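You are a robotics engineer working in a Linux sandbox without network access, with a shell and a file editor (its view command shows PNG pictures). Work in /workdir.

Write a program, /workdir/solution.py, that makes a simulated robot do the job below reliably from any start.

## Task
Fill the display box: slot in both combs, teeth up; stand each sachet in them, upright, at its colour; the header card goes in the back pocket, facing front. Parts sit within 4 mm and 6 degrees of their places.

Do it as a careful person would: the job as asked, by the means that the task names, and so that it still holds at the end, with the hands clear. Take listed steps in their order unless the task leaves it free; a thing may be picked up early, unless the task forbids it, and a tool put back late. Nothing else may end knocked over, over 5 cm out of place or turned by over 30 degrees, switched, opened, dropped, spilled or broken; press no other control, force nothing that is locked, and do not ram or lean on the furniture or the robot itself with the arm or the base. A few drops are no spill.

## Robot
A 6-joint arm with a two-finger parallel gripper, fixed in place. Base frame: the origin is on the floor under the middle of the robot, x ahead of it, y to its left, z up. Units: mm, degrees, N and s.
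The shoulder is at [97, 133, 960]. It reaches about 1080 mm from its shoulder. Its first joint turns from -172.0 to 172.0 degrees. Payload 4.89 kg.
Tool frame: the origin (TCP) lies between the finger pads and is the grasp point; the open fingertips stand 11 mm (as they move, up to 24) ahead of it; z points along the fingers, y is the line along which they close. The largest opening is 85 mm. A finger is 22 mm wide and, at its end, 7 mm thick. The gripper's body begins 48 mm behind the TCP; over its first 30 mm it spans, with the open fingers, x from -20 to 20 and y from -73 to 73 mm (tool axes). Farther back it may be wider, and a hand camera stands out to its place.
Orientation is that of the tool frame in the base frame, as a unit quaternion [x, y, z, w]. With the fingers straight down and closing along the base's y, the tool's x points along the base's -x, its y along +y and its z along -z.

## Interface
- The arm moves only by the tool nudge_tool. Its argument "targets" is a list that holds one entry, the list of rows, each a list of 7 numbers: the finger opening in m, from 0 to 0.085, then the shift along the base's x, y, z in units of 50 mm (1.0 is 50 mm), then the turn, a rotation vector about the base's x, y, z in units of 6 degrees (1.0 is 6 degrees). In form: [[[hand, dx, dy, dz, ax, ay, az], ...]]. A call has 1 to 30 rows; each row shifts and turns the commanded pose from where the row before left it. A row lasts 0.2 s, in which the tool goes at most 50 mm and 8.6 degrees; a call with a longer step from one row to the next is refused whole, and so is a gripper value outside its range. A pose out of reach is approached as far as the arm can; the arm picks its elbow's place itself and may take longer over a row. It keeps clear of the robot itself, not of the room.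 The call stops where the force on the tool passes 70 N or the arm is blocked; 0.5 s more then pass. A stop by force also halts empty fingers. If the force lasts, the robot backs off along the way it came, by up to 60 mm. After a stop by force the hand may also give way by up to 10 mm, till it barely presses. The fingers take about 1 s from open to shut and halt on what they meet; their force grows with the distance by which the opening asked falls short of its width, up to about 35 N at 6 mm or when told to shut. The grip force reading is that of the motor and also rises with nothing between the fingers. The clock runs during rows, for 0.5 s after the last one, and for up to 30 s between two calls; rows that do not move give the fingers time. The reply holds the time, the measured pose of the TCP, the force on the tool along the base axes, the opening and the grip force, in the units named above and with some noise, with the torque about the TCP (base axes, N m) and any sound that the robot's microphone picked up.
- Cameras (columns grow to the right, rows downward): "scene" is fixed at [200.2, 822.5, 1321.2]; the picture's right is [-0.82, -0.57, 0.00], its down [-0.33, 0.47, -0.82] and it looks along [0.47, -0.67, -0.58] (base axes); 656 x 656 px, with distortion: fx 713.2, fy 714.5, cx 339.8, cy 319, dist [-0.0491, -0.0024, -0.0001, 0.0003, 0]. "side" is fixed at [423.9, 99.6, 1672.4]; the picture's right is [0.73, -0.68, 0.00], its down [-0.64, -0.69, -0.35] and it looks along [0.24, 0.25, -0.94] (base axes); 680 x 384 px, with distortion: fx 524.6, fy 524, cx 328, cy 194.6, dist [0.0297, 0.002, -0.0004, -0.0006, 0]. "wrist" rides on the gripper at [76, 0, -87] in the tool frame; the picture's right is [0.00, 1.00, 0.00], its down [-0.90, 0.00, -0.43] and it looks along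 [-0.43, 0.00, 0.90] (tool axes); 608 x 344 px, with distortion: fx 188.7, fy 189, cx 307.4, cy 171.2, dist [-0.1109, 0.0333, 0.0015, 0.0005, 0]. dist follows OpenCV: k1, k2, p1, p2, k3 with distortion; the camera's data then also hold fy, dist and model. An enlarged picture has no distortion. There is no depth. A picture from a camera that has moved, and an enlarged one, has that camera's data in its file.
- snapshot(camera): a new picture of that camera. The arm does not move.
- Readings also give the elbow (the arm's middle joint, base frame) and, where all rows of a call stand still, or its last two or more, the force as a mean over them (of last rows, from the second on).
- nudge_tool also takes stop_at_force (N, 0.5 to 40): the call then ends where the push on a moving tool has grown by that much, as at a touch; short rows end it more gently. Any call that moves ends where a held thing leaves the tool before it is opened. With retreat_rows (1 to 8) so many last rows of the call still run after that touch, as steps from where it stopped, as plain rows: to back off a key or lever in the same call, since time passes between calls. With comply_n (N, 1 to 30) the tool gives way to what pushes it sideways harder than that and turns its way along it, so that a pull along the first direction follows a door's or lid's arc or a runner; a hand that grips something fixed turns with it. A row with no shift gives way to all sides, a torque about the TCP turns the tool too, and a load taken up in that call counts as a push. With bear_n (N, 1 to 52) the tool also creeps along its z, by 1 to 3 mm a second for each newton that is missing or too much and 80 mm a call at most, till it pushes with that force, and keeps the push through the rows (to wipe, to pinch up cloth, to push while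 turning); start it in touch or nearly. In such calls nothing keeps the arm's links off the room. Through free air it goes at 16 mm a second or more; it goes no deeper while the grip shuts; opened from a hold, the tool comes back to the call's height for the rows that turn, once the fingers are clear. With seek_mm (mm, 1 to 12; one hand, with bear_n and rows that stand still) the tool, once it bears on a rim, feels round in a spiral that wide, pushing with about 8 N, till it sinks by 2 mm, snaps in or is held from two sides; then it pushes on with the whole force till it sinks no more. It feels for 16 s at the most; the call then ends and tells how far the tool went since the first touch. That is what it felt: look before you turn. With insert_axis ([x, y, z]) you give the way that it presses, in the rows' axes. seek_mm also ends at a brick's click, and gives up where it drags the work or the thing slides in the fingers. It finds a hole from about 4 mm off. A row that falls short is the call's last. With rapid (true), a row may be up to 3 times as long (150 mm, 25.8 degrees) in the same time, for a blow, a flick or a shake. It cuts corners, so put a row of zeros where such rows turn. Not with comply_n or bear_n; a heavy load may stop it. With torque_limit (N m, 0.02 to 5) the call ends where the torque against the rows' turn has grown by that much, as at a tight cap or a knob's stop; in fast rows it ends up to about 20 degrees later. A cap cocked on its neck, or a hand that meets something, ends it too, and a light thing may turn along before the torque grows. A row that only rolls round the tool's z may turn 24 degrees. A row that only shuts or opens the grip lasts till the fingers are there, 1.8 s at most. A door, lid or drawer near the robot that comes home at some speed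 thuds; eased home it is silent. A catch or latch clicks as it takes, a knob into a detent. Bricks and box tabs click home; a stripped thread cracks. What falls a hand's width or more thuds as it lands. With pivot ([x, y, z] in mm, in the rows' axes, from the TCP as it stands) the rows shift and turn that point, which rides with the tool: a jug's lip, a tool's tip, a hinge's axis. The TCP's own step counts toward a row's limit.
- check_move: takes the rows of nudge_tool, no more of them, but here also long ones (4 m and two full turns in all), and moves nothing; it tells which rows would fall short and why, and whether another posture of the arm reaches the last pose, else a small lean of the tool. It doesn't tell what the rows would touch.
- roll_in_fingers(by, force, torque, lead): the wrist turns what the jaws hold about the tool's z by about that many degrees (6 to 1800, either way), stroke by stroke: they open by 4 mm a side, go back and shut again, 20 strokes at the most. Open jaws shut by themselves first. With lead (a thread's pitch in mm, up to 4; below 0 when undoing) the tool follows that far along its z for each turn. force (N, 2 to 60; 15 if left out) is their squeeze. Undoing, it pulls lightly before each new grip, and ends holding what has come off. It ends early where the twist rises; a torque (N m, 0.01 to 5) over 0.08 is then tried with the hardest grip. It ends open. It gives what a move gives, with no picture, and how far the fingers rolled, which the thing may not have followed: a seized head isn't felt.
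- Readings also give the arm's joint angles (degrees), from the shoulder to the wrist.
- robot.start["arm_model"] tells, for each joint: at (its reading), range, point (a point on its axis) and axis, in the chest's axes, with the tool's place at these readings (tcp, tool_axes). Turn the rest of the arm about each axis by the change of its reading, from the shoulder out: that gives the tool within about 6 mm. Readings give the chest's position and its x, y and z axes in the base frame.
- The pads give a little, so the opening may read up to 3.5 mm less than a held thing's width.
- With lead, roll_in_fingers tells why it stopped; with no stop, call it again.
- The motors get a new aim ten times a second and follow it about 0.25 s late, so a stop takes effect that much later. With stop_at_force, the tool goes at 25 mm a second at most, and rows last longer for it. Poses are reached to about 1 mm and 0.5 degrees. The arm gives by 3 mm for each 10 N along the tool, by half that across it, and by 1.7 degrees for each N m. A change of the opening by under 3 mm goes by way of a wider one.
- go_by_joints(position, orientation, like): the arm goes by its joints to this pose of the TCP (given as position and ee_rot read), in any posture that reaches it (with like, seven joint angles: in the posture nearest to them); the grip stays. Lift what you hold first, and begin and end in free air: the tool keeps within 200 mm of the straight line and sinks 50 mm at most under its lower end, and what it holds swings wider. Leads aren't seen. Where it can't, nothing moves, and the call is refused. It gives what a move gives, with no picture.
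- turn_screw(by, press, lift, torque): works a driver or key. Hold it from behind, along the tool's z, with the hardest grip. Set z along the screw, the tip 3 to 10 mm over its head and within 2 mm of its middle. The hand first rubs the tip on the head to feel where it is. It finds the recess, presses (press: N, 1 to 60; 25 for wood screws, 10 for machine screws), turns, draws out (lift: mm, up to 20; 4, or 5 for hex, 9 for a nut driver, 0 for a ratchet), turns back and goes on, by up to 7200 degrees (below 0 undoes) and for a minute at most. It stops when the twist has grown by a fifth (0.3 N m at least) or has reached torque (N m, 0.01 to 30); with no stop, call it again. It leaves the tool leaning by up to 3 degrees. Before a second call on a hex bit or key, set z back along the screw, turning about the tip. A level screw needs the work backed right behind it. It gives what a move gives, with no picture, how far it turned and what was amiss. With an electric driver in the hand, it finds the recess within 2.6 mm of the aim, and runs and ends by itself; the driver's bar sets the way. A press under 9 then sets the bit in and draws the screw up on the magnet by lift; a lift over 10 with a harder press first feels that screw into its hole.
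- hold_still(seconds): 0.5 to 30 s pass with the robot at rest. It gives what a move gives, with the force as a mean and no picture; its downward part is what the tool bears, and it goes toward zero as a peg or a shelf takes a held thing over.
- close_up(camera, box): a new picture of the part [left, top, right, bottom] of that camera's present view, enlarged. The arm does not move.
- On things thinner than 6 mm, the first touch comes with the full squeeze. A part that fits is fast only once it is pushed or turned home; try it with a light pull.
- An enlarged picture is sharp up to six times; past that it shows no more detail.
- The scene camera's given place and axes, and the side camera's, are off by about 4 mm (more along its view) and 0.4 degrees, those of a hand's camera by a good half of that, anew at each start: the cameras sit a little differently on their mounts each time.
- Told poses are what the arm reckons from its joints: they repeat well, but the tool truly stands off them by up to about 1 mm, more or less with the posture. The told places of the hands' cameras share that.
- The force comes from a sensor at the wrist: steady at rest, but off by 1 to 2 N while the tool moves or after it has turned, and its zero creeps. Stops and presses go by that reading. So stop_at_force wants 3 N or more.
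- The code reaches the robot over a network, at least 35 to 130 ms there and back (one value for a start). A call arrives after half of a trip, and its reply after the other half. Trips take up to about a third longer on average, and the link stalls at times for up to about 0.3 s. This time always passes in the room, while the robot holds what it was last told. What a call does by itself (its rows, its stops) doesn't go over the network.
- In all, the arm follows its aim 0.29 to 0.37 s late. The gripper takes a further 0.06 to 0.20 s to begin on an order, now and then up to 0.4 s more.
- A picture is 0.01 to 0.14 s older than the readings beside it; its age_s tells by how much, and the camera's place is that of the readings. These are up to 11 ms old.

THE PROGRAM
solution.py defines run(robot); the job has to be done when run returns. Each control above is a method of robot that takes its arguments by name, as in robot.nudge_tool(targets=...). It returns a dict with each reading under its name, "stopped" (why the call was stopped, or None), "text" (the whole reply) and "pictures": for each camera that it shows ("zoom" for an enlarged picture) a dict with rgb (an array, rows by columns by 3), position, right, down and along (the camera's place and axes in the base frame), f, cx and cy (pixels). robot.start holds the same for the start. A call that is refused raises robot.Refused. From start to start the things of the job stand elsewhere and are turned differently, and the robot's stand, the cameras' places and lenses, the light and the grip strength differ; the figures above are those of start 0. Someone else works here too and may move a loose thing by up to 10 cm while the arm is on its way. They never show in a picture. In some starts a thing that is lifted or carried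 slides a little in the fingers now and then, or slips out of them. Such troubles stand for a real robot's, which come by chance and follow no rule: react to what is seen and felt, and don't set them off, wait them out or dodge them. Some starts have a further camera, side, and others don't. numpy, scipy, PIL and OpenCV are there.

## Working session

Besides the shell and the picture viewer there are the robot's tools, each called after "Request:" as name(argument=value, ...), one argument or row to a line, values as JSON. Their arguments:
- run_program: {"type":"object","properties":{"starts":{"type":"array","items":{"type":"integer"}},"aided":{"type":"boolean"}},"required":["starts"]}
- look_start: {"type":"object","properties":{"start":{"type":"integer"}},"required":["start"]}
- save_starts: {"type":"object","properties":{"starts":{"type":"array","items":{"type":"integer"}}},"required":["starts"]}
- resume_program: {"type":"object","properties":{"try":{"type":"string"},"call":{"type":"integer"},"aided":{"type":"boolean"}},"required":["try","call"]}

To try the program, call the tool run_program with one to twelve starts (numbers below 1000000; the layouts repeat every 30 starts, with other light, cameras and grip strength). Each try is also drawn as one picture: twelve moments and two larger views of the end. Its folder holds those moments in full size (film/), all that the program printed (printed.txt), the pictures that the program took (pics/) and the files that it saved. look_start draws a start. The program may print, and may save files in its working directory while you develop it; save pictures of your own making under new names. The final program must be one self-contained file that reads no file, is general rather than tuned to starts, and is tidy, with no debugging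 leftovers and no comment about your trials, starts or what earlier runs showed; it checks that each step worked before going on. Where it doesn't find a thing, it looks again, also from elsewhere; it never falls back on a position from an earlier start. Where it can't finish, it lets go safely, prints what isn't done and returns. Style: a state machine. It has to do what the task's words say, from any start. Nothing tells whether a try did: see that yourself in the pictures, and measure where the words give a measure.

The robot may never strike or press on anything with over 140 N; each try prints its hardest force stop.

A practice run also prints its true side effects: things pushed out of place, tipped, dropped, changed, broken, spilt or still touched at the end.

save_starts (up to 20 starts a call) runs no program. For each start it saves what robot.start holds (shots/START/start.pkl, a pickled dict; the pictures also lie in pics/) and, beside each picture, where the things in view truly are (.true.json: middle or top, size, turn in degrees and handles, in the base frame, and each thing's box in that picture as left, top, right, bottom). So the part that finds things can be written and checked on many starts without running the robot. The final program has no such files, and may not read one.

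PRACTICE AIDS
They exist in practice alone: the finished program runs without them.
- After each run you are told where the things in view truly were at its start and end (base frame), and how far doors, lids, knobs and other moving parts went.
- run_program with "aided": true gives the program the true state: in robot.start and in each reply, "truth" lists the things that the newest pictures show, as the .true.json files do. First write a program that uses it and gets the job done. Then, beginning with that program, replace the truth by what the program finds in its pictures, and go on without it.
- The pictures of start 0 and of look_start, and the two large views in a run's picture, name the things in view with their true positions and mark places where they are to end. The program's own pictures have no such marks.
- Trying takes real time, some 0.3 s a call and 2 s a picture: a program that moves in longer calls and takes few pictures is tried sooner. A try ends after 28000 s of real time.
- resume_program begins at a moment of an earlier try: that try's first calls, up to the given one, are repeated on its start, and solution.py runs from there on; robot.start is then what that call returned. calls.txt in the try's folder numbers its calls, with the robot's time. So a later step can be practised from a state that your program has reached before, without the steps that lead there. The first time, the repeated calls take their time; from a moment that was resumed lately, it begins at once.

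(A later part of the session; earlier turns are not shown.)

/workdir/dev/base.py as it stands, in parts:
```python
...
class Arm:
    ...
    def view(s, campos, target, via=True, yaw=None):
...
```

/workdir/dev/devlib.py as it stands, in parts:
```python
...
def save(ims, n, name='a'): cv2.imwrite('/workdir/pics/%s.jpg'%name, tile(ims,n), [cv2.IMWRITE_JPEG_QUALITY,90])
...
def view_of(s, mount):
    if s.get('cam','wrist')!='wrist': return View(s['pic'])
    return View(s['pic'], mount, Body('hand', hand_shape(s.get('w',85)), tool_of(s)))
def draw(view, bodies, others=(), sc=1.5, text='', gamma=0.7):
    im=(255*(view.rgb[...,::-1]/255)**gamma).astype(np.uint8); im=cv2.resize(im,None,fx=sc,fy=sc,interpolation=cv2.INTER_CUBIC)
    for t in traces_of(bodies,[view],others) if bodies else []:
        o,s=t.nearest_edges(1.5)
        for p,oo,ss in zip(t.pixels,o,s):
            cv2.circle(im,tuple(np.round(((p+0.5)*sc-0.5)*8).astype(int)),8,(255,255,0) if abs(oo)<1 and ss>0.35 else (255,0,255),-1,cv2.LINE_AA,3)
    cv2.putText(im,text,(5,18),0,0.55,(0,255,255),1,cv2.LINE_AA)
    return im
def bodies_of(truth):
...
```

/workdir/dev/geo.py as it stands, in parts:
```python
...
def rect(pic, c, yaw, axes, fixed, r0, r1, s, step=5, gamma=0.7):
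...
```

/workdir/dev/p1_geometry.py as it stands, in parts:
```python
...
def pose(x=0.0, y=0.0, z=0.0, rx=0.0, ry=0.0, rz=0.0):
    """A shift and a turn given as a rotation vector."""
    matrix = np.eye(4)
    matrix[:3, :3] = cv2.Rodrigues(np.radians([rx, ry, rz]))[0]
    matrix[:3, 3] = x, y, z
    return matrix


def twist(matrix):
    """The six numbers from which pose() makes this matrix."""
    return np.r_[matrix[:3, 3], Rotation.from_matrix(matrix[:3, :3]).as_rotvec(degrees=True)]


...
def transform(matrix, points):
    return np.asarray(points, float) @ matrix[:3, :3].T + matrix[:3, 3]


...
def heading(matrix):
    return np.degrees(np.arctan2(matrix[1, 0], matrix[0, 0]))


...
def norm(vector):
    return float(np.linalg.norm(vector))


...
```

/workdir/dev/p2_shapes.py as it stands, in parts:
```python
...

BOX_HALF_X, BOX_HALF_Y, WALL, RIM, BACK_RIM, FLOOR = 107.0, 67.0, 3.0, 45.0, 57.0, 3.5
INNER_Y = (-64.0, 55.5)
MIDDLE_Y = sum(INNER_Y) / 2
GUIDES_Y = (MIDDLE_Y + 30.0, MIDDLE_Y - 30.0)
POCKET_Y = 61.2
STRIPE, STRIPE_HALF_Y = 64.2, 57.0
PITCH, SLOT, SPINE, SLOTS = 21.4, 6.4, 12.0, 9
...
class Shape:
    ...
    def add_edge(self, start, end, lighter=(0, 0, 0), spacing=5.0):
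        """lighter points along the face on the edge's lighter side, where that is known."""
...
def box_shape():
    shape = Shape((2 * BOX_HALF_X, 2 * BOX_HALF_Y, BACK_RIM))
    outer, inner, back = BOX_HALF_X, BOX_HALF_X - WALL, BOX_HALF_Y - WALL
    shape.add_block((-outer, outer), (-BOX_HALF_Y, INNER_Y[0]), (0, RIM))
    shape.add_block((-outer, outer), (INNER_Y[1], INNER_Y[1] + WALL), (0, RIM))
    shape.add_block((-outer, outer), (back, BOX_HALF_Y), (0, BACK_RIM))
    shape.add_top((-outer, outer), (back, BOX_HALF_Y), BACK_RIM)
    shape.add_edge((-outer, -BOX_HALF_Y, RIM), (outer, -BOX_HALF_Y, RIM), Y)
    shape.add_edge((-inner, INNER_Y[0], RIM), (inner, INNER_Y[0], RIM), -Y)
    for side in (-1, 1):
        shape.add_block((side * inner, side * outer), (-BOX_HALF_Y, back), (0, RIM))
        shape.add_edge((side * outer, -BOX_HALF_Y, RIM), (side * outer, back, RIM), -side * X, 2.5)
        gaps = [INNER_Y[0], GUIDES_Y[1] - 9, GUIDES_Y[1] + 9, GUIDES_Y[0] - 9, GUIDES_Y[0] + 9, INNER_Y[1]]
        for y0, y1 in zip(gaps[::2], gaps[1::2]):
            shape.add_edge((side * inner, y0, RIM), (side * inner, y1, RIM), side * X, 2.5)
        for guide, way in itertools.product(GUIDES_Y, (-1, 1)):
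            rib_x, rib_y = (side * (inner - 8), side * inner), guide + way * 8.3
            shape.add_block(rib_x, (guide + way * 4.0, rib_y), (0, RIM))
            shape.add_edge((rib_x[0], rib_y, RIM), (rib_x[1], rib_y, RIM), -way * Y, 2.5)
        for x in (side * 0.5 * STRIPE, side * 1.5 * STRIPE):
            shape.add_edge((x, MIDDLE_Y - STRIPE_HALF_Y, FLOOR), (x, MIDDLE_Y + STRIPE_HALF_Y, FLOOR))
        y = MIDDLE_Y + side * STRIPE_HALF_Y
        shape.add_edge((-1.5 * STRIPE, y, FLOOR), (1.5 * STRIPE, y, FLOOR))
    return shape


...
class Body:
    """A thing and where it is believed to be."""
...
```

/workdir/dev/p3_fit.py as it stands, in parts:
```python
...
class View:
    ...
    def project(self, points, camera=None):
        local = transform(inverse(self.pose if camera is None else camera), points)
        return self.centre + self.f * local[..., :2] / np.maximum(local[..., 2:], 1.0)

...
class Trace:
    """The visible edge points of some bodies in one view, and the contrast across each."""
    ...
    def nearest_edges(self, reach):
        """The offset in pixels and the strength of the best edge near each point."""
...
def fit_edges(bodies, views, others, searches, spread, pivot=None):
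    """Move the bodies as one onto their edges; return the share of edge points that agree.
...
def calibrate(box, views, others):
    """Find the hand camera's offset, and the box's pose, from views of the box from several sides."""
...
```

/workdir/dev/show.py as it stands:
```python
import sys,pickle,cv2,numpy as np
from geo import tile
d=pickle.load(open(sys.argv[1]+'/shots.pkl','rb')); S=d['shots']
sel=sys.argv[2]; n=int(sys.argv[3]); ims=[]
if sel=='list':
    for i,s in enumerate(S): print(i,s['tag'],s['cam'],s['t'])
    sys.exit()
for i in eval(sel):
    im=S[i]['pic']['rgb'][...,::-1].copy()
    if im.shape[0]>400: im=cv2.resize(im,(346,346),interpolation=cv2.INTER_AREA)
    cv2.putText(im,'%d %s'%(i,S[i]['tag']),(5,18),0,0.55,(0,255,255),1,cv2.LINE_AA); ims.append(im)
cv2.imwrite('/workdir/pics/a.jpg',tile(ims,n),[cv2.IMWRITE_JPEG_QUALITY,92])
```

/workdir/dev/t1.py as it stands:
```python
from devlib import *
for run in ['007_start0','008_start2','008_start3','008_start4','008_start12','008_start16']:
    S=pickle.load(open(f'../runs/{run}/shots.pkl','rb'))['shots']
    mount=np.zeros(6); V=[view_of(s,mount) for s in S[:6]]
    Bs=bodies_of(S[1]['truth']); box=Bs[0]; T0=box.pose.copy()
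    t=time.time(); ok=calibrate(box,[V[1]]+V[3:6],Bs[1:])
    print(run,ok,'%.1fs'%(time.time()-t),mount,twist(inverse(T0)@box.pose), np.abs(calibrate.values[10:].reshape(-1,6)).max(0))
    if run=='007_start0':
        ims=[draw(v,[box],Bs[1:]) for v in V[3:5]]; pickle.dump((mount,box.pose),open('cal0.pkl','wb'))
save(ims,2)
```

```bash
cd /workdir/dev; python3 show.py ../runs/007_start0 list | head -70; python3 show.py ../runs/007_start0 "[0,1,2,3,4,5]" 3; cp ../pics/a.jpg ../pics/b.jpg; python3 show.py ../runs/007_start0 "[6,7,8,10,16,17,18,19,20]" 3; cat ../shots/0/pics/000_scene.true.json | head -c 3000; cat ../runs/007_start0/calls.txt | head -20
```

```text
{"time_s": 0.0, "things": [{"name": "display box", "centre": [722.0, 360.0, 748.0], "size": [214.0, 134.0, 57.0], "yaw": -44.0, "tilt": 0, "foot_top_z": [720.0, 777.0], "box": [152, 319, 276, 468]}, {"name": "card comb", "centre": [620.0, 260.0, 745.0], "size": [207.0, 4.0, 42.0], "yaw": -46.0, "tilt": 0, "foot_top_z": [724.0, 766.0], "box": [313, 316, 341, 442]}, {"name": "card comb", "centre": [646.0, 286.0, 745.0], "size": [207.0, 4.0, 42.0], "yaw": -46.0, "tilt": 0, "foot_top_z": [724.0, 766.0], "box": [287, 319, 310, 437]}, {"name": "mint sachet", "centre": [792.0, 175.0, 764.0], "size": [115.0, 5.0, 80.0], "yaw": 46.0, "tilt": 0, "foot_top_z": [724.0, 804.0], "box": [222, 263, 305, 317]}, {"name": "mint sachet", "centre": [507.0, 503.0, 764.0], "size": [115.0, 5.0, 80.0], "yaw": 31.0, "tilt": 0, "foot_top_z": [724.0, 804.0], "box": [209, 502, 333, 564]}, {"name": "mint sachet", "centre": [859.0, 110.0, 764.0], "size": [115.0, 5.0, 80.0], "yaw": 46.0, "tilt": 0, "foot_top_z": [724.0, 804.0], "box": [219, 232, 295, 249]}, {"name": "chamomile sachet", "centre": [539.0, 449.0, 764.0], "size": [115.0, 5.0, 80.0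], "yaw": 31.0, "tilt": 0, "foot_top_z": [724.0, 804.0], "box": [222, 454, 337, 514]}, {"name": "chamomile sachet", "centre": [837.0, 132.0, 764.0], "size": [115.0, 5.0, 80.0], "yaw": 46.0, "tilt": 0, "foot_top_z": [724.0, 804.0], "box": [219, 242, 297, 292]}, {"name": "chamomile sachet", "centre": [491.0, 529.0, 764.0], "size": [115.0, 5.0, 80.0], "yaw": 31.0, "tilt": 0, "foot_top_z": [724.0, 804.0], "box": [201, 529, 330, 592]}, {"name": "hibiscus sachet", "centre": [815.0, 153.0, 764.0], "size": [115.0, 5.0, 80.0], "yaw": 46.0, "tilt": 0, "foot_top_z": [724.0, 804.0], "box": [220, 251, 300, 270]}, {"name": "hibiscus sachet", "centre": [523.0, 476.0, 764.0], "size": [115.0, 5.0, 80.0], "yaw": 31.0, "tilt": 0, "foot_top_z": [724.0, 804.0], "box": [216, 478, 336, 538]}, {"name": "hibiscus sachet", "centre": [555.0, 423.0, 764.0], "size": [115.0, 5.0, 80.0], "yaw": 31.0, "tilt": 0, "foot_top_z": [724.0, 804.0], "box": [229, 433, 340, 491]}, {"name": "header card", "centre": [599.0, 570.0, 791.0], "size": [150.0, 3.0, 135.0], "yaw": -60.0, "tilt": 2, "foot_top_z": [724.0, 859.0], "box": [102, 408, 183, 631]}, {"name": "comb rack", "centre": [633.0, 273.0, 728.0], "size": [62.0, 150.0, 16.0], "yaw": 44.0, "tilt": 0, "foot_top_z": [720.0, 736.0], "box": [282, 345, 346, 434]}]}1 1.0 s nudge_tool
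2 4.5 s nudge_tool
3 4.6 s close_up
4 6.8 s nudge_tool
5 6.9 s close_up
6 9.0 s nudge_tool
7 9.2 s close_up
8 11.5 s nudge_tool
9 11.6 s close_up
10 15.4 s nudge_tool
11 15.5 s close_up
12 21.9 s nudge_tool
13 21.9 s close_up
14 23.9 s nudge_tool
15 25.5 s nudge_tool
16 27.2 s nudge_tool
17 27.3 s close_up
18 28.5 s nudge_tool
19 29.7 s nudge_tool
20 30.8 s nudge_toolTraceback (most recent call last):
  File "/workdir/dev/show.py", line 4, in <module>
    sel=sys.argv[2]; n=int(sys.argv[3]); ims=[]
                           ~~~~~~~~^^^
IndexError: list index out of range
```

View /workdir/pics/b.jpg

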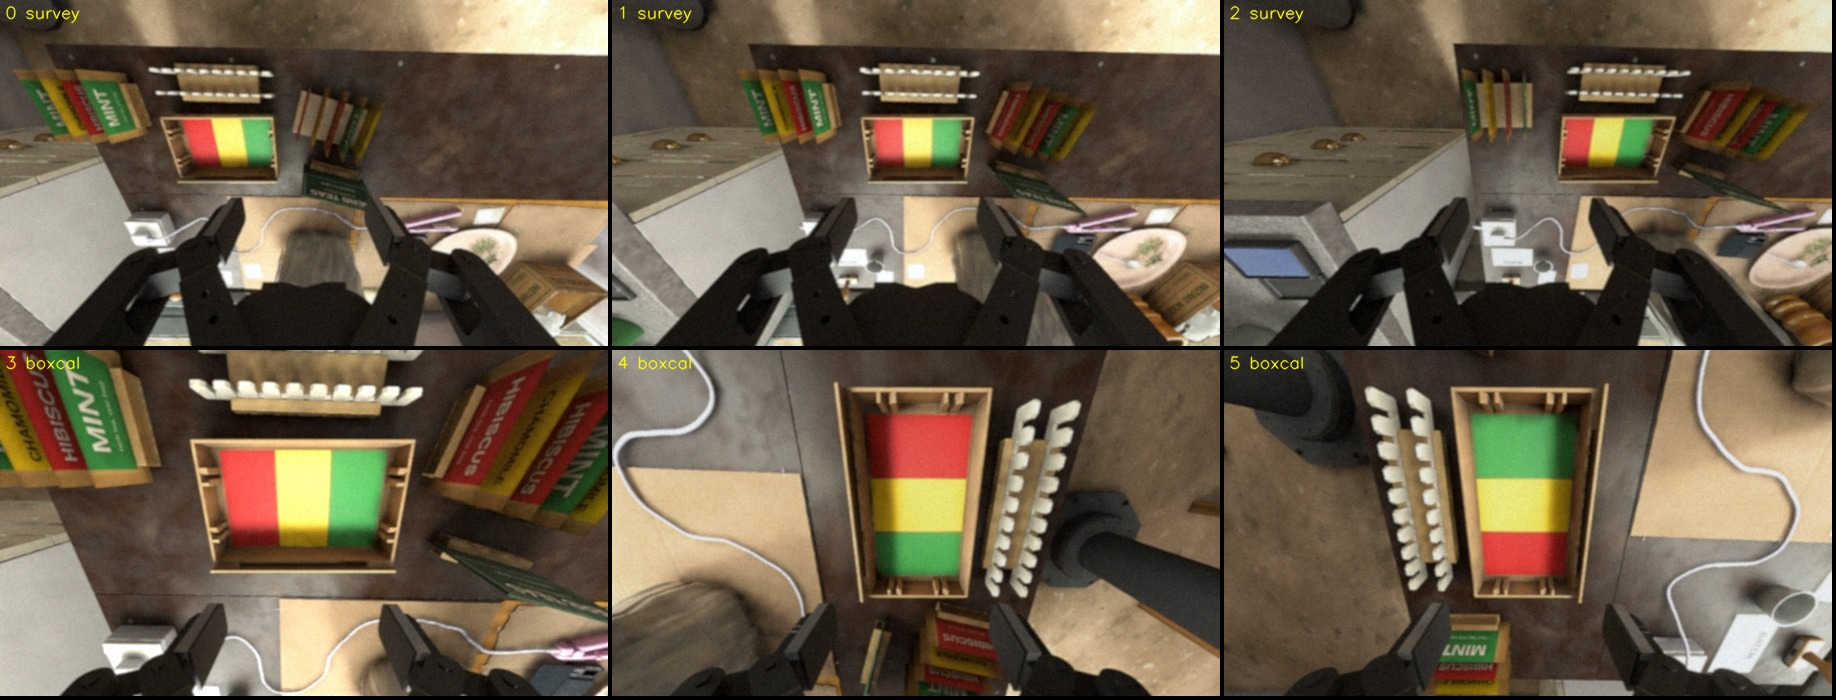

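View /workdir/pics/a.jpg

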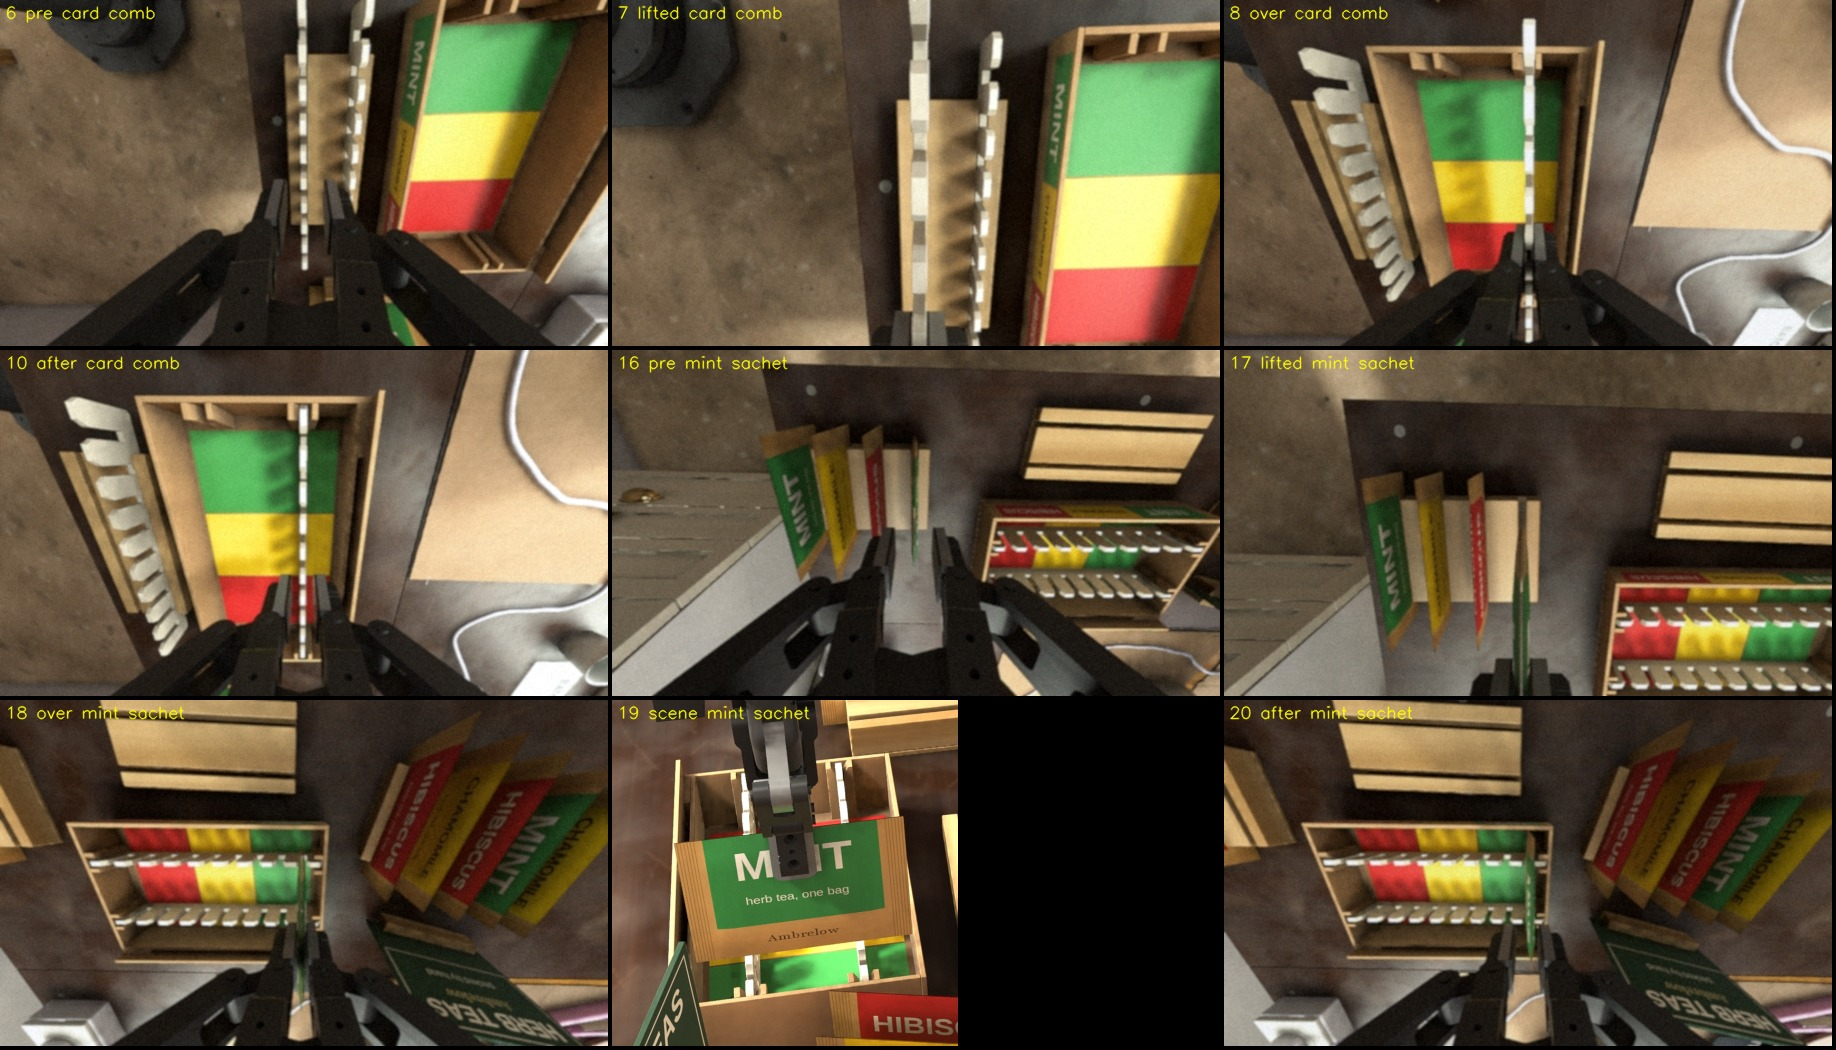

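```bash
cd /workdir/dev; cat > t2.py <<'EOF'
from devlib import *
G=pickle.load(open('../runs/005_start0/geo.pkl','rb'))
print(type(G), G.keys() if isinstance(G,dict) else len(G))
S=G['shots'] if isinstance(G,dict) else G
print(S[0].keys() if isinstance(S[0],dict) else type(S[0]))
for i,s in enumerate(S): print(i, s.get('tag'), s['p'], s['pic']['f'])
EOF
python3 t2.py; cat ../ls_truth.py; cat ../start0/pics/000_scene.json; ls ../start0 ../start0/pics; cat ../runs/007_start0/printed.txt | tail -20
```

```text
<class 'list'> 21
dict_keys(['tag', 'pic', 'p', 'q'])
0 box top [756.1 396.3 876.2] 222.9
1 rib LF top [663.8 440.8 816.7] 728.2
2 rib LB top [704.8 484.2 816.2] 728.2
3 pocket L top [727.2 506.9 816.4] 728.2
4 pocket top [788.2 445.9 816.1] 223.4
5 pocket top [788.2 445.9 816.1] 726.6
6 rib RF top [794.9 311.3 816. ] 726.6
7 rib side [759.8 274.7 829.2] 540.6
8 rib side [759.8 274.7 829.2] 257.6
9 pocket end [860.  301.4 899.7] 1095.2
10 comb front [525.9 191.2 822.7] 420.3
11 comb front L [525.9 191.2 822.7] 1083.6
12 comb front M [525.9 191.2 822.7] 1113.5
13 comb top [652.1 311.5 805.4] 308.4
14 comb top [652.1 311.5 805.4] 729.7
15 sachet edge [678.9  80.4 840.2] 531.4
16 sachet edge [678.9  80.4 840.2] 1115.4
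17 sachet edge [678.9  80.4 840.2] 1077.0
18 sachet top [738.9 214.3 845.5] 527.6
19 card top [629.2 583.8 905.5] 346.1
20 card front [522.4 522.4 945.4] 345.2
import json,glob,pickle,sys
for s in range(40):
    try: d=pickle.load(open(f'shots/{s}/start.pkl','rb'))
    except: continue
    th={}
    for f in glob.glob(f'shots/{s}/pics/*.true.json'):
        for t in json.load(open(f))['things']:
            th[(t['name'],tuple(t['centre']))]=t
    print(s,d['position'],d['chest position'],list(d['pictures']),d['pictures']['scene']['position'], d['pictures']['wrist']['f'],d['pictures']['wrist']['rgb'].shape)
    ns=[t for t in th.values() if t['name'].endswith('sachet')]
    print('   n sachets',len(ns),set(tuple(t['size']) for t in ns), sorted(set(t['yaw'] for t in ns)))
    for t in th.values():
        if not t['name'].endswith('sachet'): print('    ',t['name'],t['centre'],t['size'],t['yaw'],t['tilt'],t['foot_top_z'])
{"position": [200.2, 822.5, 1321.2], "right": [-0.8204, -0.5717, 0.0], "down": [-0.3294, 0.4727, -0.8174], "along": [0.4673, -0.6706, -0.5761], "f": 713.2, "cx": 339.8, "cy": 319.0, "fy": 714.5, "dist": [-0.0491, -0.0024, -0.0001, 0.0003, 0], "model": "radial", "age_s": 0.04}../start0:
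pics

../start0/pics:
000_scene.json
000_scene.png
000_side.json
000_side.png
000_wrist.json
000_wrist.png
  go leave [780.9 297.9 864.5] err [-0.4 -0.1 -0.3] [0.21 0.09 0.16] F [-0.1, 0.1, 0.2] w 13.9 0.2 None 332.2 []
PLACED hibiscus sachet [85.5 -5.  56. ] 0.0 0
  go  [780.9 297.9 900. ] err [-0.4 -0.3 -0.4] [ 0.21  0.09 -0.35] F [0.4, 0.0, 0.0] w 29.9 0.1 None 333.9 []
  go  [599. 570. 907.] err [-0.9 -0.4 -0.6] [-0.2   0.11 -0.  ] F [-1.7, -8.1, -4.8] w 29.9 0.0 None 337.9 []
  go hover [599. 570. 907.] err [-0.8 -0.4 -0.7] [-0.04  0.16  0.1 ] F [-1.8, -8.0, -4.3] w 29.9 0.0 None 339.3 ['mean force: [-1.83, -8.44, -4.47]']
  go  trim 0.8 0.4 [599.8 570.4 907. ] err [-1.  -0.4 -0.9] [-0.04  0.16  0.1 ] F [-1.7, -8.2, -4.6] w 29.9 0.1 None 340.6 []
  go down [599.8 570.4 857. ] err [-0.9 -0.3 -0.9] [-0.04  0.16  0.1 ] F [-1.9, -7.9, -4.4] w 29.9 0.1 None 341.9 []
  go close [599.8 570.4 857. ] err [-1.  -0.4 -1. ] [-0.14  0.21  0.1 ] F [-1.8, -8.4, -4.4] w 2.7 29.5 None 344.1 ['mean force: [-1.84, -8.17, -4.34]']
  go lift [599.8 570.4 887. ] err [-0.9 -0.4 -0.9] [-0.04  0.16  0.1 ] F [-1.7, -8.0, -5.0] w 2.7 29.9 None 345.4 []
  go lift [599.8 570.4 980. ] err [-0.8 -0.5 -1.2] [-0.04  0.16  0.1 ] F [-1.9, -8.3, -5.3] w 2.7 29.8 None 347.2 []
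HELD lifted header card [ 0.   0.2 64.8] yaw 0.0 tilt 0 [847.0, 982.0]
  go  [599.8 570.4 980. ] err [-0.7 -0.4 -1.3] [-0.04  0.16  0.1 ] F [-1.5, -8.4, -5.2] w 2.7 29.7 None 348.3 ['mean force: [-1.87, -8.33, -5.2]']
  go carry [764.7 404.2 980. ] err [-0.4 -0.2 -1.2] [-0.06  0.15 -0.16] F [-1.5, -6.7, -4.2] w 2.7 29.3 None 350.2 []
  go low [764.7 404.2 920. ] err [-0.2 -0.1 -1.6] [-0.17  0.19 -0.16] F [-1.1, -7.2, -3.8] w 2.7 30.1 None 351.8 ['mean force: [-1.13, -6.71, -4.17]']
HELD over header card [ 0.3 -0.1 64.4] yaw 0.0 tilt 0 [787.0, 922.0]
  go insert [764.7 404.2 854. ] err [-0. -0.  2.] [-0.17  0.19 -0.16] F [0.1, -0.1, 0.1] w 2.7 29.6 stopped in row 14: the force on the tool changed by as much as was asked; the commanded pose now lies on the row's line, as far along as the tool got 355.8 ["stopped in row 14: the force on the tool changed by as much as was asked; the commanded pose now lies on the row's line, as far along as the tool got"]
  go open [764.7 404.2 856. ] err [-0.2 -0.1  0. ] [ 0.13 -0.3  -0.16] F [0.1, 0.0, -0.1] w 13.9 0.1 None 357.3 ['mean force: [-0.13, -0.19, -0.1]']
  go leave [764.7 404.2 906. ] err [-0.7 -0.2 -0.4] [ 0.13 -0.3  -0.16] F [0.0, 0.1, -0.4] w 13.9 0.0 None 358.9 []
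PLACED header card [-0.3 62.2 71. ] 0.0 1
  go  [694.2 331.2 970. ] err [-0.2 -0.1 -0.2] [0.38 0.28 0.05] F [1.9, 6.8, 3.7] w 84.7 0.0 None 362.9 ['mean force: [1.63, 6.84, 3.75]']
```

```bash
cd /workdir; python3 - <<'EOF'
import json,glob,numpy as np
for s in range(30):
    th={}
    for f in glob.glob(f'shots/{s}/pics/*.true.json'):
        for t in json.load(open(f))['things']: th[(t['name'],tuple(t['centre']))]=t
    th=list(th.values()); b=[t for t in th if t['name']=='display box'][0]
    y=np.radians(b['yaw']); R=np.array([[np.cos(y),np.sin(y)],[-np.sin(y),np.cos(y)]])
    loc=lambda t:'(%4.0f %4.0f %4.0f)'%(*(R@(np.array(t['centre'][:2])-b['centre'][:2])),(t['yaw']-b['yaw']+90)%180-90)
    print(s,b['centre'][:2],b['yaw'],len(glob.glob(f'shots/{s}/pics/*.true.json')),'|',' '.join(t['name'].replace(' ','')[:7]+loc(t) for t in sorted(th,key=lambda t:t['name']) if 'rack' in t['name'] or t['name']=='header card'), sum(t['name'].endswith('sachet') for t in th))
print({(t['name'],tuple(t.get('size',[]))) for s in range(30) for f in glob.glob(f'shots/{s}/pics/*.true.json') for t in json.load(open(f))['things']})
EOF
```

```text
0 [722.0, 360.0] -44.0 3 | combrac(  -4 -124   88) headerc(-234   66  -16) 9
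1 [833.0, 386.0] -47.0 3 | combrac(   7 -170  -87) headerc(-233  -45  -16) sachetr(-191 -152    0) 9
2 [766.0, 433.0] -43.0 3 | headerc(-224   59   -2) 9
3 [682.0, 446.0] -39.0 3 | combrac(  64 -136   85) headerc(-222   89   -4) 9
4 [824.0, 370.0] -44.0 3 | headerc(-240    3   22) 9
5 [870.0, 417.0] -45.0 3 | headerc(-238   14   11) 9
6 [799.0, 417.0] -45.0 3 | combrac(  30 -122  -86) headerc(-202   -4    9) sachetr(-209 -137    5) 9
7 [725.0, 357.0] -47.0 3 | headerc(-206   -5    2) 9
8 [758.0, 377.0] -26.0 3 | headerc(-243  120  -16) 9
9 [763.0, 319.0] -46.0 3 | cardrac(-206   26  -75) combrac(   1 -173   82) headerc(-206   28   15) sachetr(-221 -123    9) 9
10 [694.0, 459.0] -46.0 3 | cardrac(-218   22  -78) combrac(  19 -149  -86) headerc(-219   24   12) sachetr(-212 -144   20) 9
11 [789.0, 505.0] -43.0 3 | combrac(  23 -161  -86) headerc(-231   42    4) sachetr( 219 -150  -12) 9
12 [810.0, 339.0] -48.0 3 | cardrac(-276   29   85) combrac(  -9 -129   85) headerc(-276   31   -5) sachetr(-239  -96  -33) 9
13 [919.0, 387.0] -38.0 3 | headerc(-298   62   -5) 9
14 [729.0, 407.0] -43.0 3 | headerc(-272   24   31) sachetr(-217 -112   12) 9
15 [835.0, 384.0] -38.0 3 | headerc(-224   77  -15) 9
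16 [781.0, 460.0] 148.0 3 | combrac(  32  136   80) headerc( 208  -42   -8) sachetr( 285   44  -10) 9
17 [693.0, 382.0] -45.0 3 | cardrac(-246   52   84) combrac(  -7 -130   81) headerc(-246   54   -6) sachetr(-211  -67   20) 9
18 [799.0, 488.0] -45.0 3 | headerc(-216   57   -5) sachetr(-263  -75   -9) 9
19 [748.0, 440.0] -40.0 3 | headerc(-208   97    0) 9
20 [862.0, 338.0] -46.0 3 | headerc(-273   26   10) 9
21 [841.0, 364.0] -47.0 3 | headerc(-203   54   12) 9
22 [829.0, 400.0] -45.0 3 | combrac(   3 -146   73) headerc(-215    3    7) sachetr(-200 -139  -11) 9
23 [820.0, 322.0] -48.0 3 | headerc(-268   11   22) 9
24 [790.0, 412.0] -45.0 3 | combrac(  -9 -118  -88) headerc(-225   64    7) sachetr(-238  -58  -20) 9
25 [736.0, 438.0] -44.0 3 | headerc(-204   91   -9) 9
26 [756.0, 370.0] -37.0 3 | combrac(  56 -141   85) headerc(-206   88  -22) sachetr(-239  -31  -21) 9
27 [699.0, 384.0] -43.0 3 | headerc(-265   54   -9) sachetr(-255  -56   -6) 9
28 [748.0, 454.0] -43.0 3 | headerc(-234   74   -3) 9
29 [692.0, 389.0] -46.0 3 | cardrac(-222   34   76) combrac(  80 -134  -87) headerc(-221   36  -14) sachetr(-241  -95   19) 9
{('sachet rack', (150.0, 80.0, 28.0)), ('chamomile sachet', (115.0, 5.0, 80.0)), ('display box', (214.0, 134.0, 57.0)), ('card comb', (207.0, 4.0, 42.0)), ('hibiscus sachet', (115.0, 5.0, 80.0)), ('header card', (150.0, 3.0, 135.0)), ('mint sachet', (115.0, 5.0, 80.0)), ('sachet rack', (119.0, 80.0, 28.0)), ('comb rack', (62.0, 150.0, 16.0)), ('card rack', (26.0, 120.0, 26.0))}
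```

```bash
cd /workdir/dev; cat > t2.py <<'EOF'
from devlib import *
import json
G=pickle.load(open('../runs/005_start0/geo.pkl','rb'))
mount,bp=pickle.load(open('cal0.pkl','rb'))
for s in G: s['w']=85
S=pickle.load(open('../runs/007_start0/shots.pkl','rb'))['shots']
Bs=bodies_of(S[1]['truth']); box=Bs[0]; box.pose=bp
print(mount,twist(bp))
import geo
def rectv(view, T, axes, fixed, r0, r1, s, step=5, gamma=0.7):
    P=view.pose; pic=dict(position=P[:3,3],right=P[:3,0],down=P[:3,1],along=P[:3,2],f=view.f,cx=view.centre[0],cy=view.centre[1],rgb=view.rgb.astype(np.uint8))
    pic['position']=pic['position']-[0,0,T[2,3]-720]
    return geo.rect(pic,T[:2,3],heading(T),axes,fixed,r0,r1,s,step,gamma)
if __name__=='__main__':
    V=[view_of(s,mount) for s in G]
    ims=[rectv(V[1],bp,(0,1),45,(-112,-82),(-55,-15),14),rectv(V[2],bp,(0,1),45,(-112,-82),(5,45),14),rectv(V[6],bp,(0,1),45,(82,112),(-55,-15),14),rectv(V[3],bp,(0,1),45,(-112,-62),(35,75),12)]
    save(ims,4)
    ims=[rectv(V[0],bp,(0,1),45,(-115,115),(-75,75),4,10),rectv(V[0],bp,(0,1),4,(-115,115),(-75,75),4,10)]
    save(ims,2,'b')
EOF
python3 t2.py
```

```text
[ 1.29  2.15 -1.28  0.28  0.16 -0.09] [722.2  359.43 718.68   0.     0.   -44.09]
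```

View /workdir/pics/a.jpg

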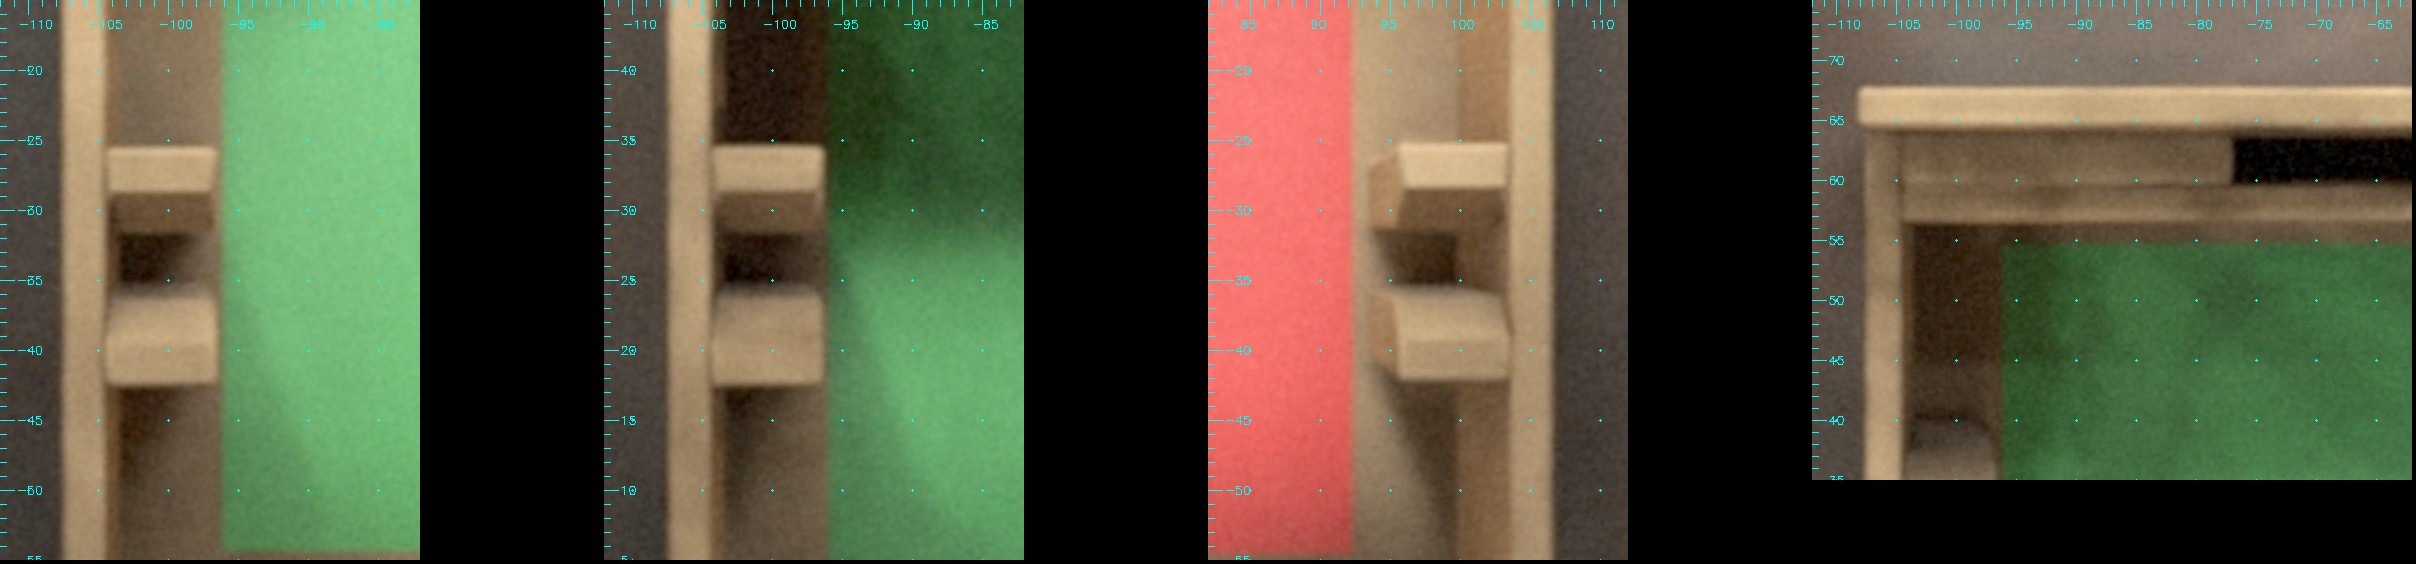

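View /workdir/pics/b.jpg

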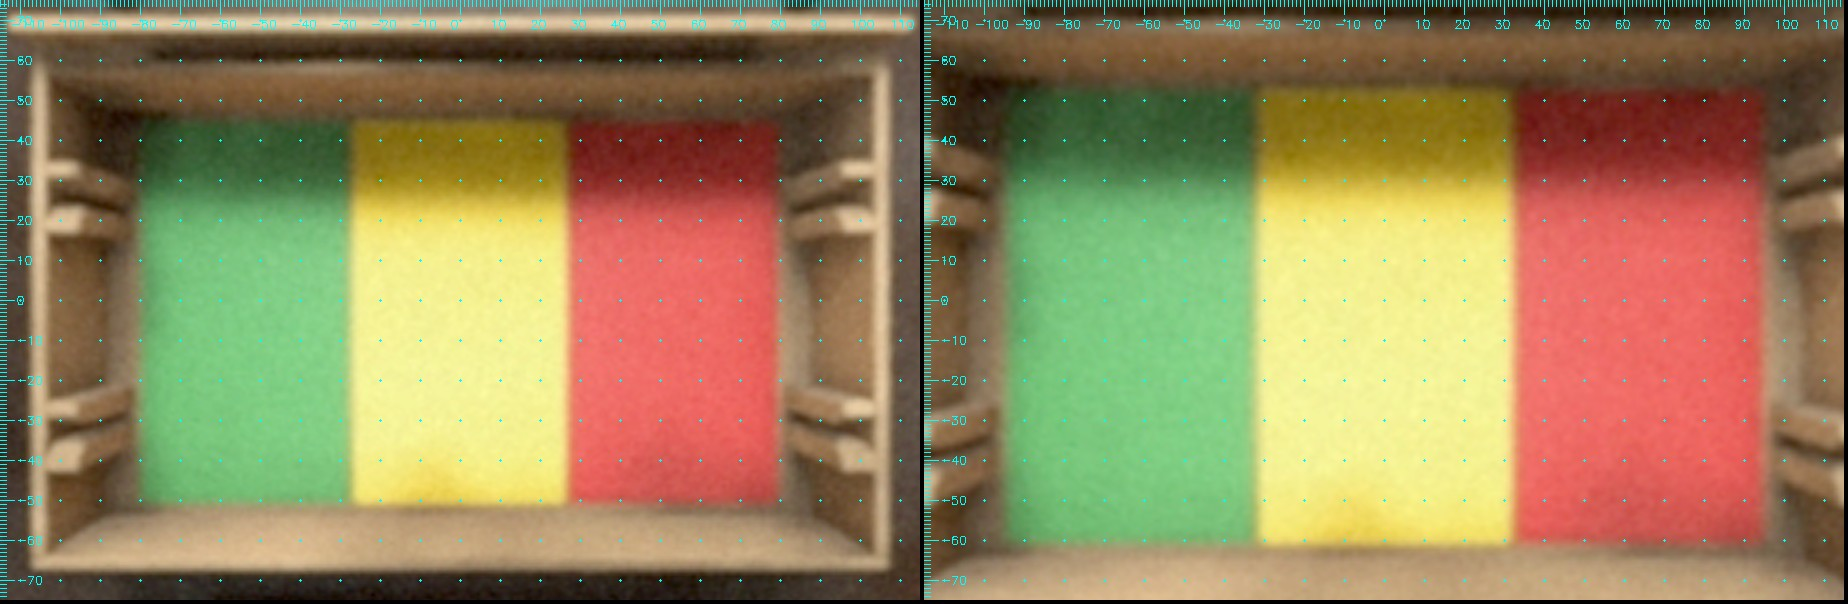

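```bash
cd /workdir/dev; cat > bundle.py <<'EOF'
from devlib import *
from scipy.sparse import lil_matrix
def edge_ids(shape):
    ids=[0]
    P,T=shape.points,shape.tangents
    for i in range(1,len(P)):
        d=P[i]-P[i-1]
        same=np.allclose(T[i],T[i-1]) and norm(np.cross(d,T[i]))<1e-6 and 0<d@T[i]<13
        ids.append(ids[-1]+(0 if same else 1))
    return np.array(ids)
def collect(view, body, others, spread, reach, searches=()):
    b=Body('x',body.shape,body.pose.copy())
    fit_edges([b],[view],others,searches,spread)
    t=Trace(view,[b],others)
    if len(t.points)<4: return None
    o,s=t.nearest_edges(reach)
    return np.flatnonzero(t.seen), t.across, t.pixels+o[:,None]*t.across, s
EOF
cat > t3.py <<'EOF'
from bundle import *
G=pickle.load(open('../runs/005_start0/geo.pkl','rb'))
sets=[]
for run in ['007_start0','008_start2','008_start3','008_start4','008_start12','008_start16']:
    S=pickle.load(open(f'../runs/{run}/shots.pkl','rb'))['shots']
    mount=np.zeros(6); V=[view_of(s,mount) for s in S[:6]]
    Bs=bodies_of(S[1]['truth']); box=Bs[0]
    calibrate(box,[V[1]]+V[3:6],Bs[1:])
    VV=V[3:6]+([view_of(s,mount) for s in G[:10]] if run=='007_start0' else [])
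    M=[]
    for v in VV:
        sc=v.f/norm(v.pose[:3,3]-box.pose[:3,3])
        m=collect(v,box,Bs[1:],(.3,.3,.3,.05,.05,.1),max(2.5,1.5*sc))
        if m: M.append((v,m))
    sets.append((mount,box,M))
ids=edge_ids(BOX); ne=ids.max()+1
def mis(x):
    E=x[:ne*3].reshape(-1,3); out=[E.ravel()/1.5]
    pts=BOX.points+E[ids]; k=ne*3
    for mount,box,M in sets:
        m=x[k:k+6]; b=x[k+6:k+10]; k+=10
        out.append((mount+m)/[2.5,2.5,2.5,.25,.25,.25]); out.append(b/3)
        T=box.pose@pose(*b[:3],0,0,b[3])
        for v,(i,ac,px,s) in M:
            pl=x[k:k+6]; k+=6; out.append(pl/[.3,.3,.3,.05,.05,.05])
            off=np.sum((v.project(transform(T,pts[i]),v.told@pose(*(mount+m))@pose(*pl))-px)*ac,1)
            out.append(np.sqrt(s)*np.sign(off)*np.sqrt(2*np.hypot(1,off/.4)-2)*.7)
    return np.concatenate(out)
n=ne*3+sum(10+6*len(M) for _,_,M in sets)
r=least_squares(mis,np.zeros(n),diff_step=1e-3,max_nfev=15,x_scale='jac')
E=r.x[:ne*3].reshape(-1,3); C=np.sqrt(np.diag(np.linalg.inv(r.jac.T@r.jac)))[:ne*3].reshape(-1,3)
for e in range(ne):
    p=BOX.points[ids==e]; print(e,p.mean(0),BOX.tangents[ids==e][0],'off',E[e],'sd',C[e])
k=ne*3
for mount,box,M in sets:
    print(mount+r.x[k:k+6], r.x[k+6:k+10], box.pose[2,3]); k+=10+6*len(M)
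EOF
time python3 t3.py
```

```text
0 [ 0. 64. 57.] [1. 0. 0.] off [-0.13 -0.28 -0.18] sd [1.5  0.39 0.32]
1 [ 0. 67. 57.] [1. 0. 0.] off [ 0.49 -0.32  0.46] sd [1.5  0.39 0.33]
2 [-107.    65.5   57. ] [0. 1. 0.] off [-0.19 -0.   -0.3 ] sd [0.42 1.5  0.51]
3 [107.   65.5  57. ] [0. 1. 0.] off [ 0.14  0.   -0.24] sd [0.41 1.5  0.34]
4 [  0. -67.  45.] [1. 0. 0.] off [-0.19 -0.65 -0.04] sd [1.49 0.39 0.38]
5 [ -0. -64.  45.] [1. 0. 0.] off [-0.18  0.15  2.37] sd [1.5  0.39 0.45]
6 [-107.    -1.5   45. ] [0. 1. 0.] off [-0.16 -0.07  0.13] sd [0.4  1.5  0.34]
7 [-104.    -53.62   45.  ] [0. 1. 0.] off [-0.27  0.02 -0.96] sd [0.4  1.5  0.38]
8 [-104.     -4.25   45.  ] [0. 1. 0.] off [-0.26  0.02 -0.93] sd [0.4  1.5  0.35]
9 [-104.     45.12   45.  ] [0. 1. 0.] off [-0.24  0.02 -0.87] sd [0.4  1.5  0.36]
10 [-100.     17.45   45.  ] [-1.  0.  0.] off [ 0.01 -0.57 -0.2 ] sd [1.5  0.39 0.52]
11 [-100.     34.05   45.  ] [-1.  0.  0.] off [-0.01 -0.05  0.64] sd [1.5  0.39 0.44]
12 [-100.    -42.55   45.  ] [-1.  0.  0.] off [ 0.01 -0.39  0.26] sd [1.5  0.39 0.44]
13 [-100.    -25.95   45.  ] [-1.  0.  0.] off [-0.01  0.2  -0.28] sd [1.5  0.39 0.48]
14 [-32.1   -4.25   3.5 ] [0. 1. 0.] off [ 0.31  0.   -0.35] sd [0.38 1.5  0.36]
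15 [-96.3   -4.25   3.5 ] [0. 1. 0.] off [ 1.09  0.08 -0.82] sd [0.4  1.5  0.42]
16 [  0.   -61.25   3.5 ] [1. 0. 0.] off [0.36 0.22 0.84] sd [1.49 0.39 0.36]
17 [107.   -1.5  45. ] [0. 1. 0.] off [ 0.26  0.02 -0.12] sd [0.4 1.5 0.3]
18 [104.   -53.62  45.  ] [0. 1. 0.] off [ 0.32  0.03 -0.64] sd [0.4  1.5  0.33]
19 [104.    -4.25  45.  ] [0. 1. 0.] off [ 0.18  0.01 -0.37] sd [0.4 1.5 0.3]
20 [104.    45.12  45.  ] [0. 1. 0.] off [ 0.07  0.01 -0.32] sd [0.4  1.5  0.31]
21 [100.    17.45  45.  ] [1. 0. 0.] off [-0.1  -0.4  -0.17] sd [1.5  0.39 0.39]
22 [100.    34.05  45.  ] [1. 0. 0.] off [ 0.07  0.1  -0.17] sd [1.5  0.39 0.37]
23 [100.   -42.55  45.  ] [1. 0. 0.] off [ 0.07 -0.41  0.32] sd [1.5  0.39 0.44]
24 [100.   -25.95  45.  ] [1. 0. 0.] off [ 0.17  0.15 -0.63] sd [1.5  0.39 0.47]
25 [32.1  -4.25  3.5 ] [0. 1. 0.] off [-0.14  0.02  0.23] sd [0.39 1.5  0.34]
26 [96.3  -4.25  3.5 ] [0. 1. 0.] off [-1.39  0.04  0.61] sd [0.4  1.5  0.35]
27 [ 0.   52.75  3.5 ] [1. 0. 0.] off [-0.18 -0.43  0.76] sd [1.5  0.39 0.35]
[ 0.99  2.27 -2.98  0.17  0.18 -0.16] [-0.06  0.83  1.32  0.06] 718.6832813662251
[-0.34 -0.9  -0.75 -0.05  0.31  0.16] [-0.16  0.51 -0.91 -0.15] 719.2846355932618
[-0.46  2.66  1.25  0.48  0.23  0.11] [-0.09  0.41  0.12 -0.05] 720.1577692428801
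[ 1.64  0.82 -0.27 -0.01 -0.02 -0.02] [-0.07  0.48 -1.41 -0.1 ] 718.7863208579402
[-0.03  4.16  1.99  0.18 -0.14 -0.06] [-0.05  0.36  0.34 -0.05] 720.3293561467407
[-0.63  0.36  0.18 -0.04  0.24  0.12] [-0.01  0.26  0.17 -0.04] 720.2489781998269
real	0m24.873s
user	0m32.112s
sys	0m0.624s
```

```bash
cd /workdir/dev; python3 - <<'EOF'
import re
s=open('p2_shapes.py').read()
s=s.replace("45.0, 57.0, 3.5","45.0, 57.0, 4.0").replace("INNER_Y = (-64.0, 55.5)","INNER_Y = (-64.0, 56.0)").replace("POCKET_Y = 61.2","POCKET_Y = 61.5")
s=s.replace("STRIPE, STRIPE_HALF_Y = 64.2, 57.0","STRIPE, STRIPE_HALF_Y = 63.5, 56.8")
s=s.replace("    shape.add_edge((-inner, INNER_Y[0], RIM), (inner, INNER_Y[0], RIM), -Y)\n","")
s=s.replace("guide + way * 8.3","guide + way * 8.5")
open('p2_shapes.py','w').write(s)
EOF
python3 t1.py
cat > t4.py <<'EOF'
from t2 import *
V=[view_of(s,mount) for s in G]
combs=[b for b in Bs if b.name=='card comb']; print([twist(b.pose) for b in Bs])
c=combs[0]
print(fit_edges([c],[V[10],V[13]],[b for b in Bs if b is not c],[(3,3,0,0,0,1),(1,1,3,0,0,0)],(2,2,2,1,.1,1)),twist(c.pose))
print(fit_edges([c],V[10:15],[b for b in Bs if b is not c],[],(2,2,2,1,.1,1)),twist(c.pose))
ims=[draw(V[i],[c],[b for b in Bs if b is not c]) for i in (10,11,12,13,14)]
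ims.append(rectv(V[11],c.pose,(0,2),-2,(-110,-50),(-5,47),10))
save(ims,2)
EOF
python3 t4.py
```

```text
007_start0 True 0.7s [ 1.21  1.86 -1.24  0.22  0.17 -0.08] [ 0.53 -0.41 -1.21  0.    0.   -0.09] [0.15 0.22 0.19 0.05 0.03 0.02]
008_start2 True 0.9s [-0.29 -0.34 -1.29 -0.03  0.35  0.03] [ 0.92 -0.68 -0.62  0.    0.   -0.13] [0.15 0.17 0.12 0.03 0.03 0.01]
008_start3 True 0.6s [-0.04  2.27  1.48  0.39  0.16  0.04] [ 0.74 -0.09  0.26  0.    0.   -0.13] [0.11 0.22 0.09 0.04 0.02 0.01]
008_start4 True 0.9s [ 1.47  1.7  -1.17  0.05  0.05 -0.09] [ 0.56 -0.27 -1.14  0.    0.   -0.11] [0.11 0.14 0.18 0.02 0.02 0.  ]
008_start12 True 0.6s [ 0.01  3.77  2.41  0.12 -0.12 -0.11] [-0.59  0.51  0.36  0.    0.    0.31] [0.06 0.09 0.16 0.01 0.04 0.1 ]
008_start16 True 0.5s [-0.44  0.65  0.67  0.05  0.21  0.07] [-0.16 -0.3   0.21  0.    0.   -0.02] [0.05 0.07 0.14 0.01 0.01 0.  ]
[ 1.21  1.86 -1.24  0.22  0.17 -0.08] [722.09 359.33 718.79   0.     0.   -44.09]
[array([722.09, 359.33, 718.79,   0.  ,   0.  , -44.09]), array([620., 260., 724.,   0.,   0., -46.]), array([646., 286., 724.,   0.,   0., -46.]), array([792., 175., 724.,   0.,   0.,  46.]), array([507., 503., 724.,   0.,   0.,  31.]), array([859., 110., 724.,   0.,   0.,  46.]), array([539., 449., 724.,   0.,   0.,  31.]), array([837., 132., 724.,   0.,   0.,  46.]), array([491., 529., 724.,   0.,   0.,  31.]), array([815., 153., 724.,   0.,   0.,  46.]), array([523., 476., 724.,   0.,   0.,  31.]), array([555., 423., 724.,   0.,   0.,  31.]), array([599. , 570. , 723.5,   0. ,   0. , -60. ]), array([633., 273., 720.,   0.,   0., -46.]), array([523., 476., 720.,   0.,   0.,  31.]), array([826., 143., 720.,   0.,   0.,  46.])]
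0.663135593220339 [620.33 260.69 723.72   0.66  -0.29 -45.64]
0.7063583815028902 [620.09 260.59 723.62   0.22  -0.05 -45.66]
```

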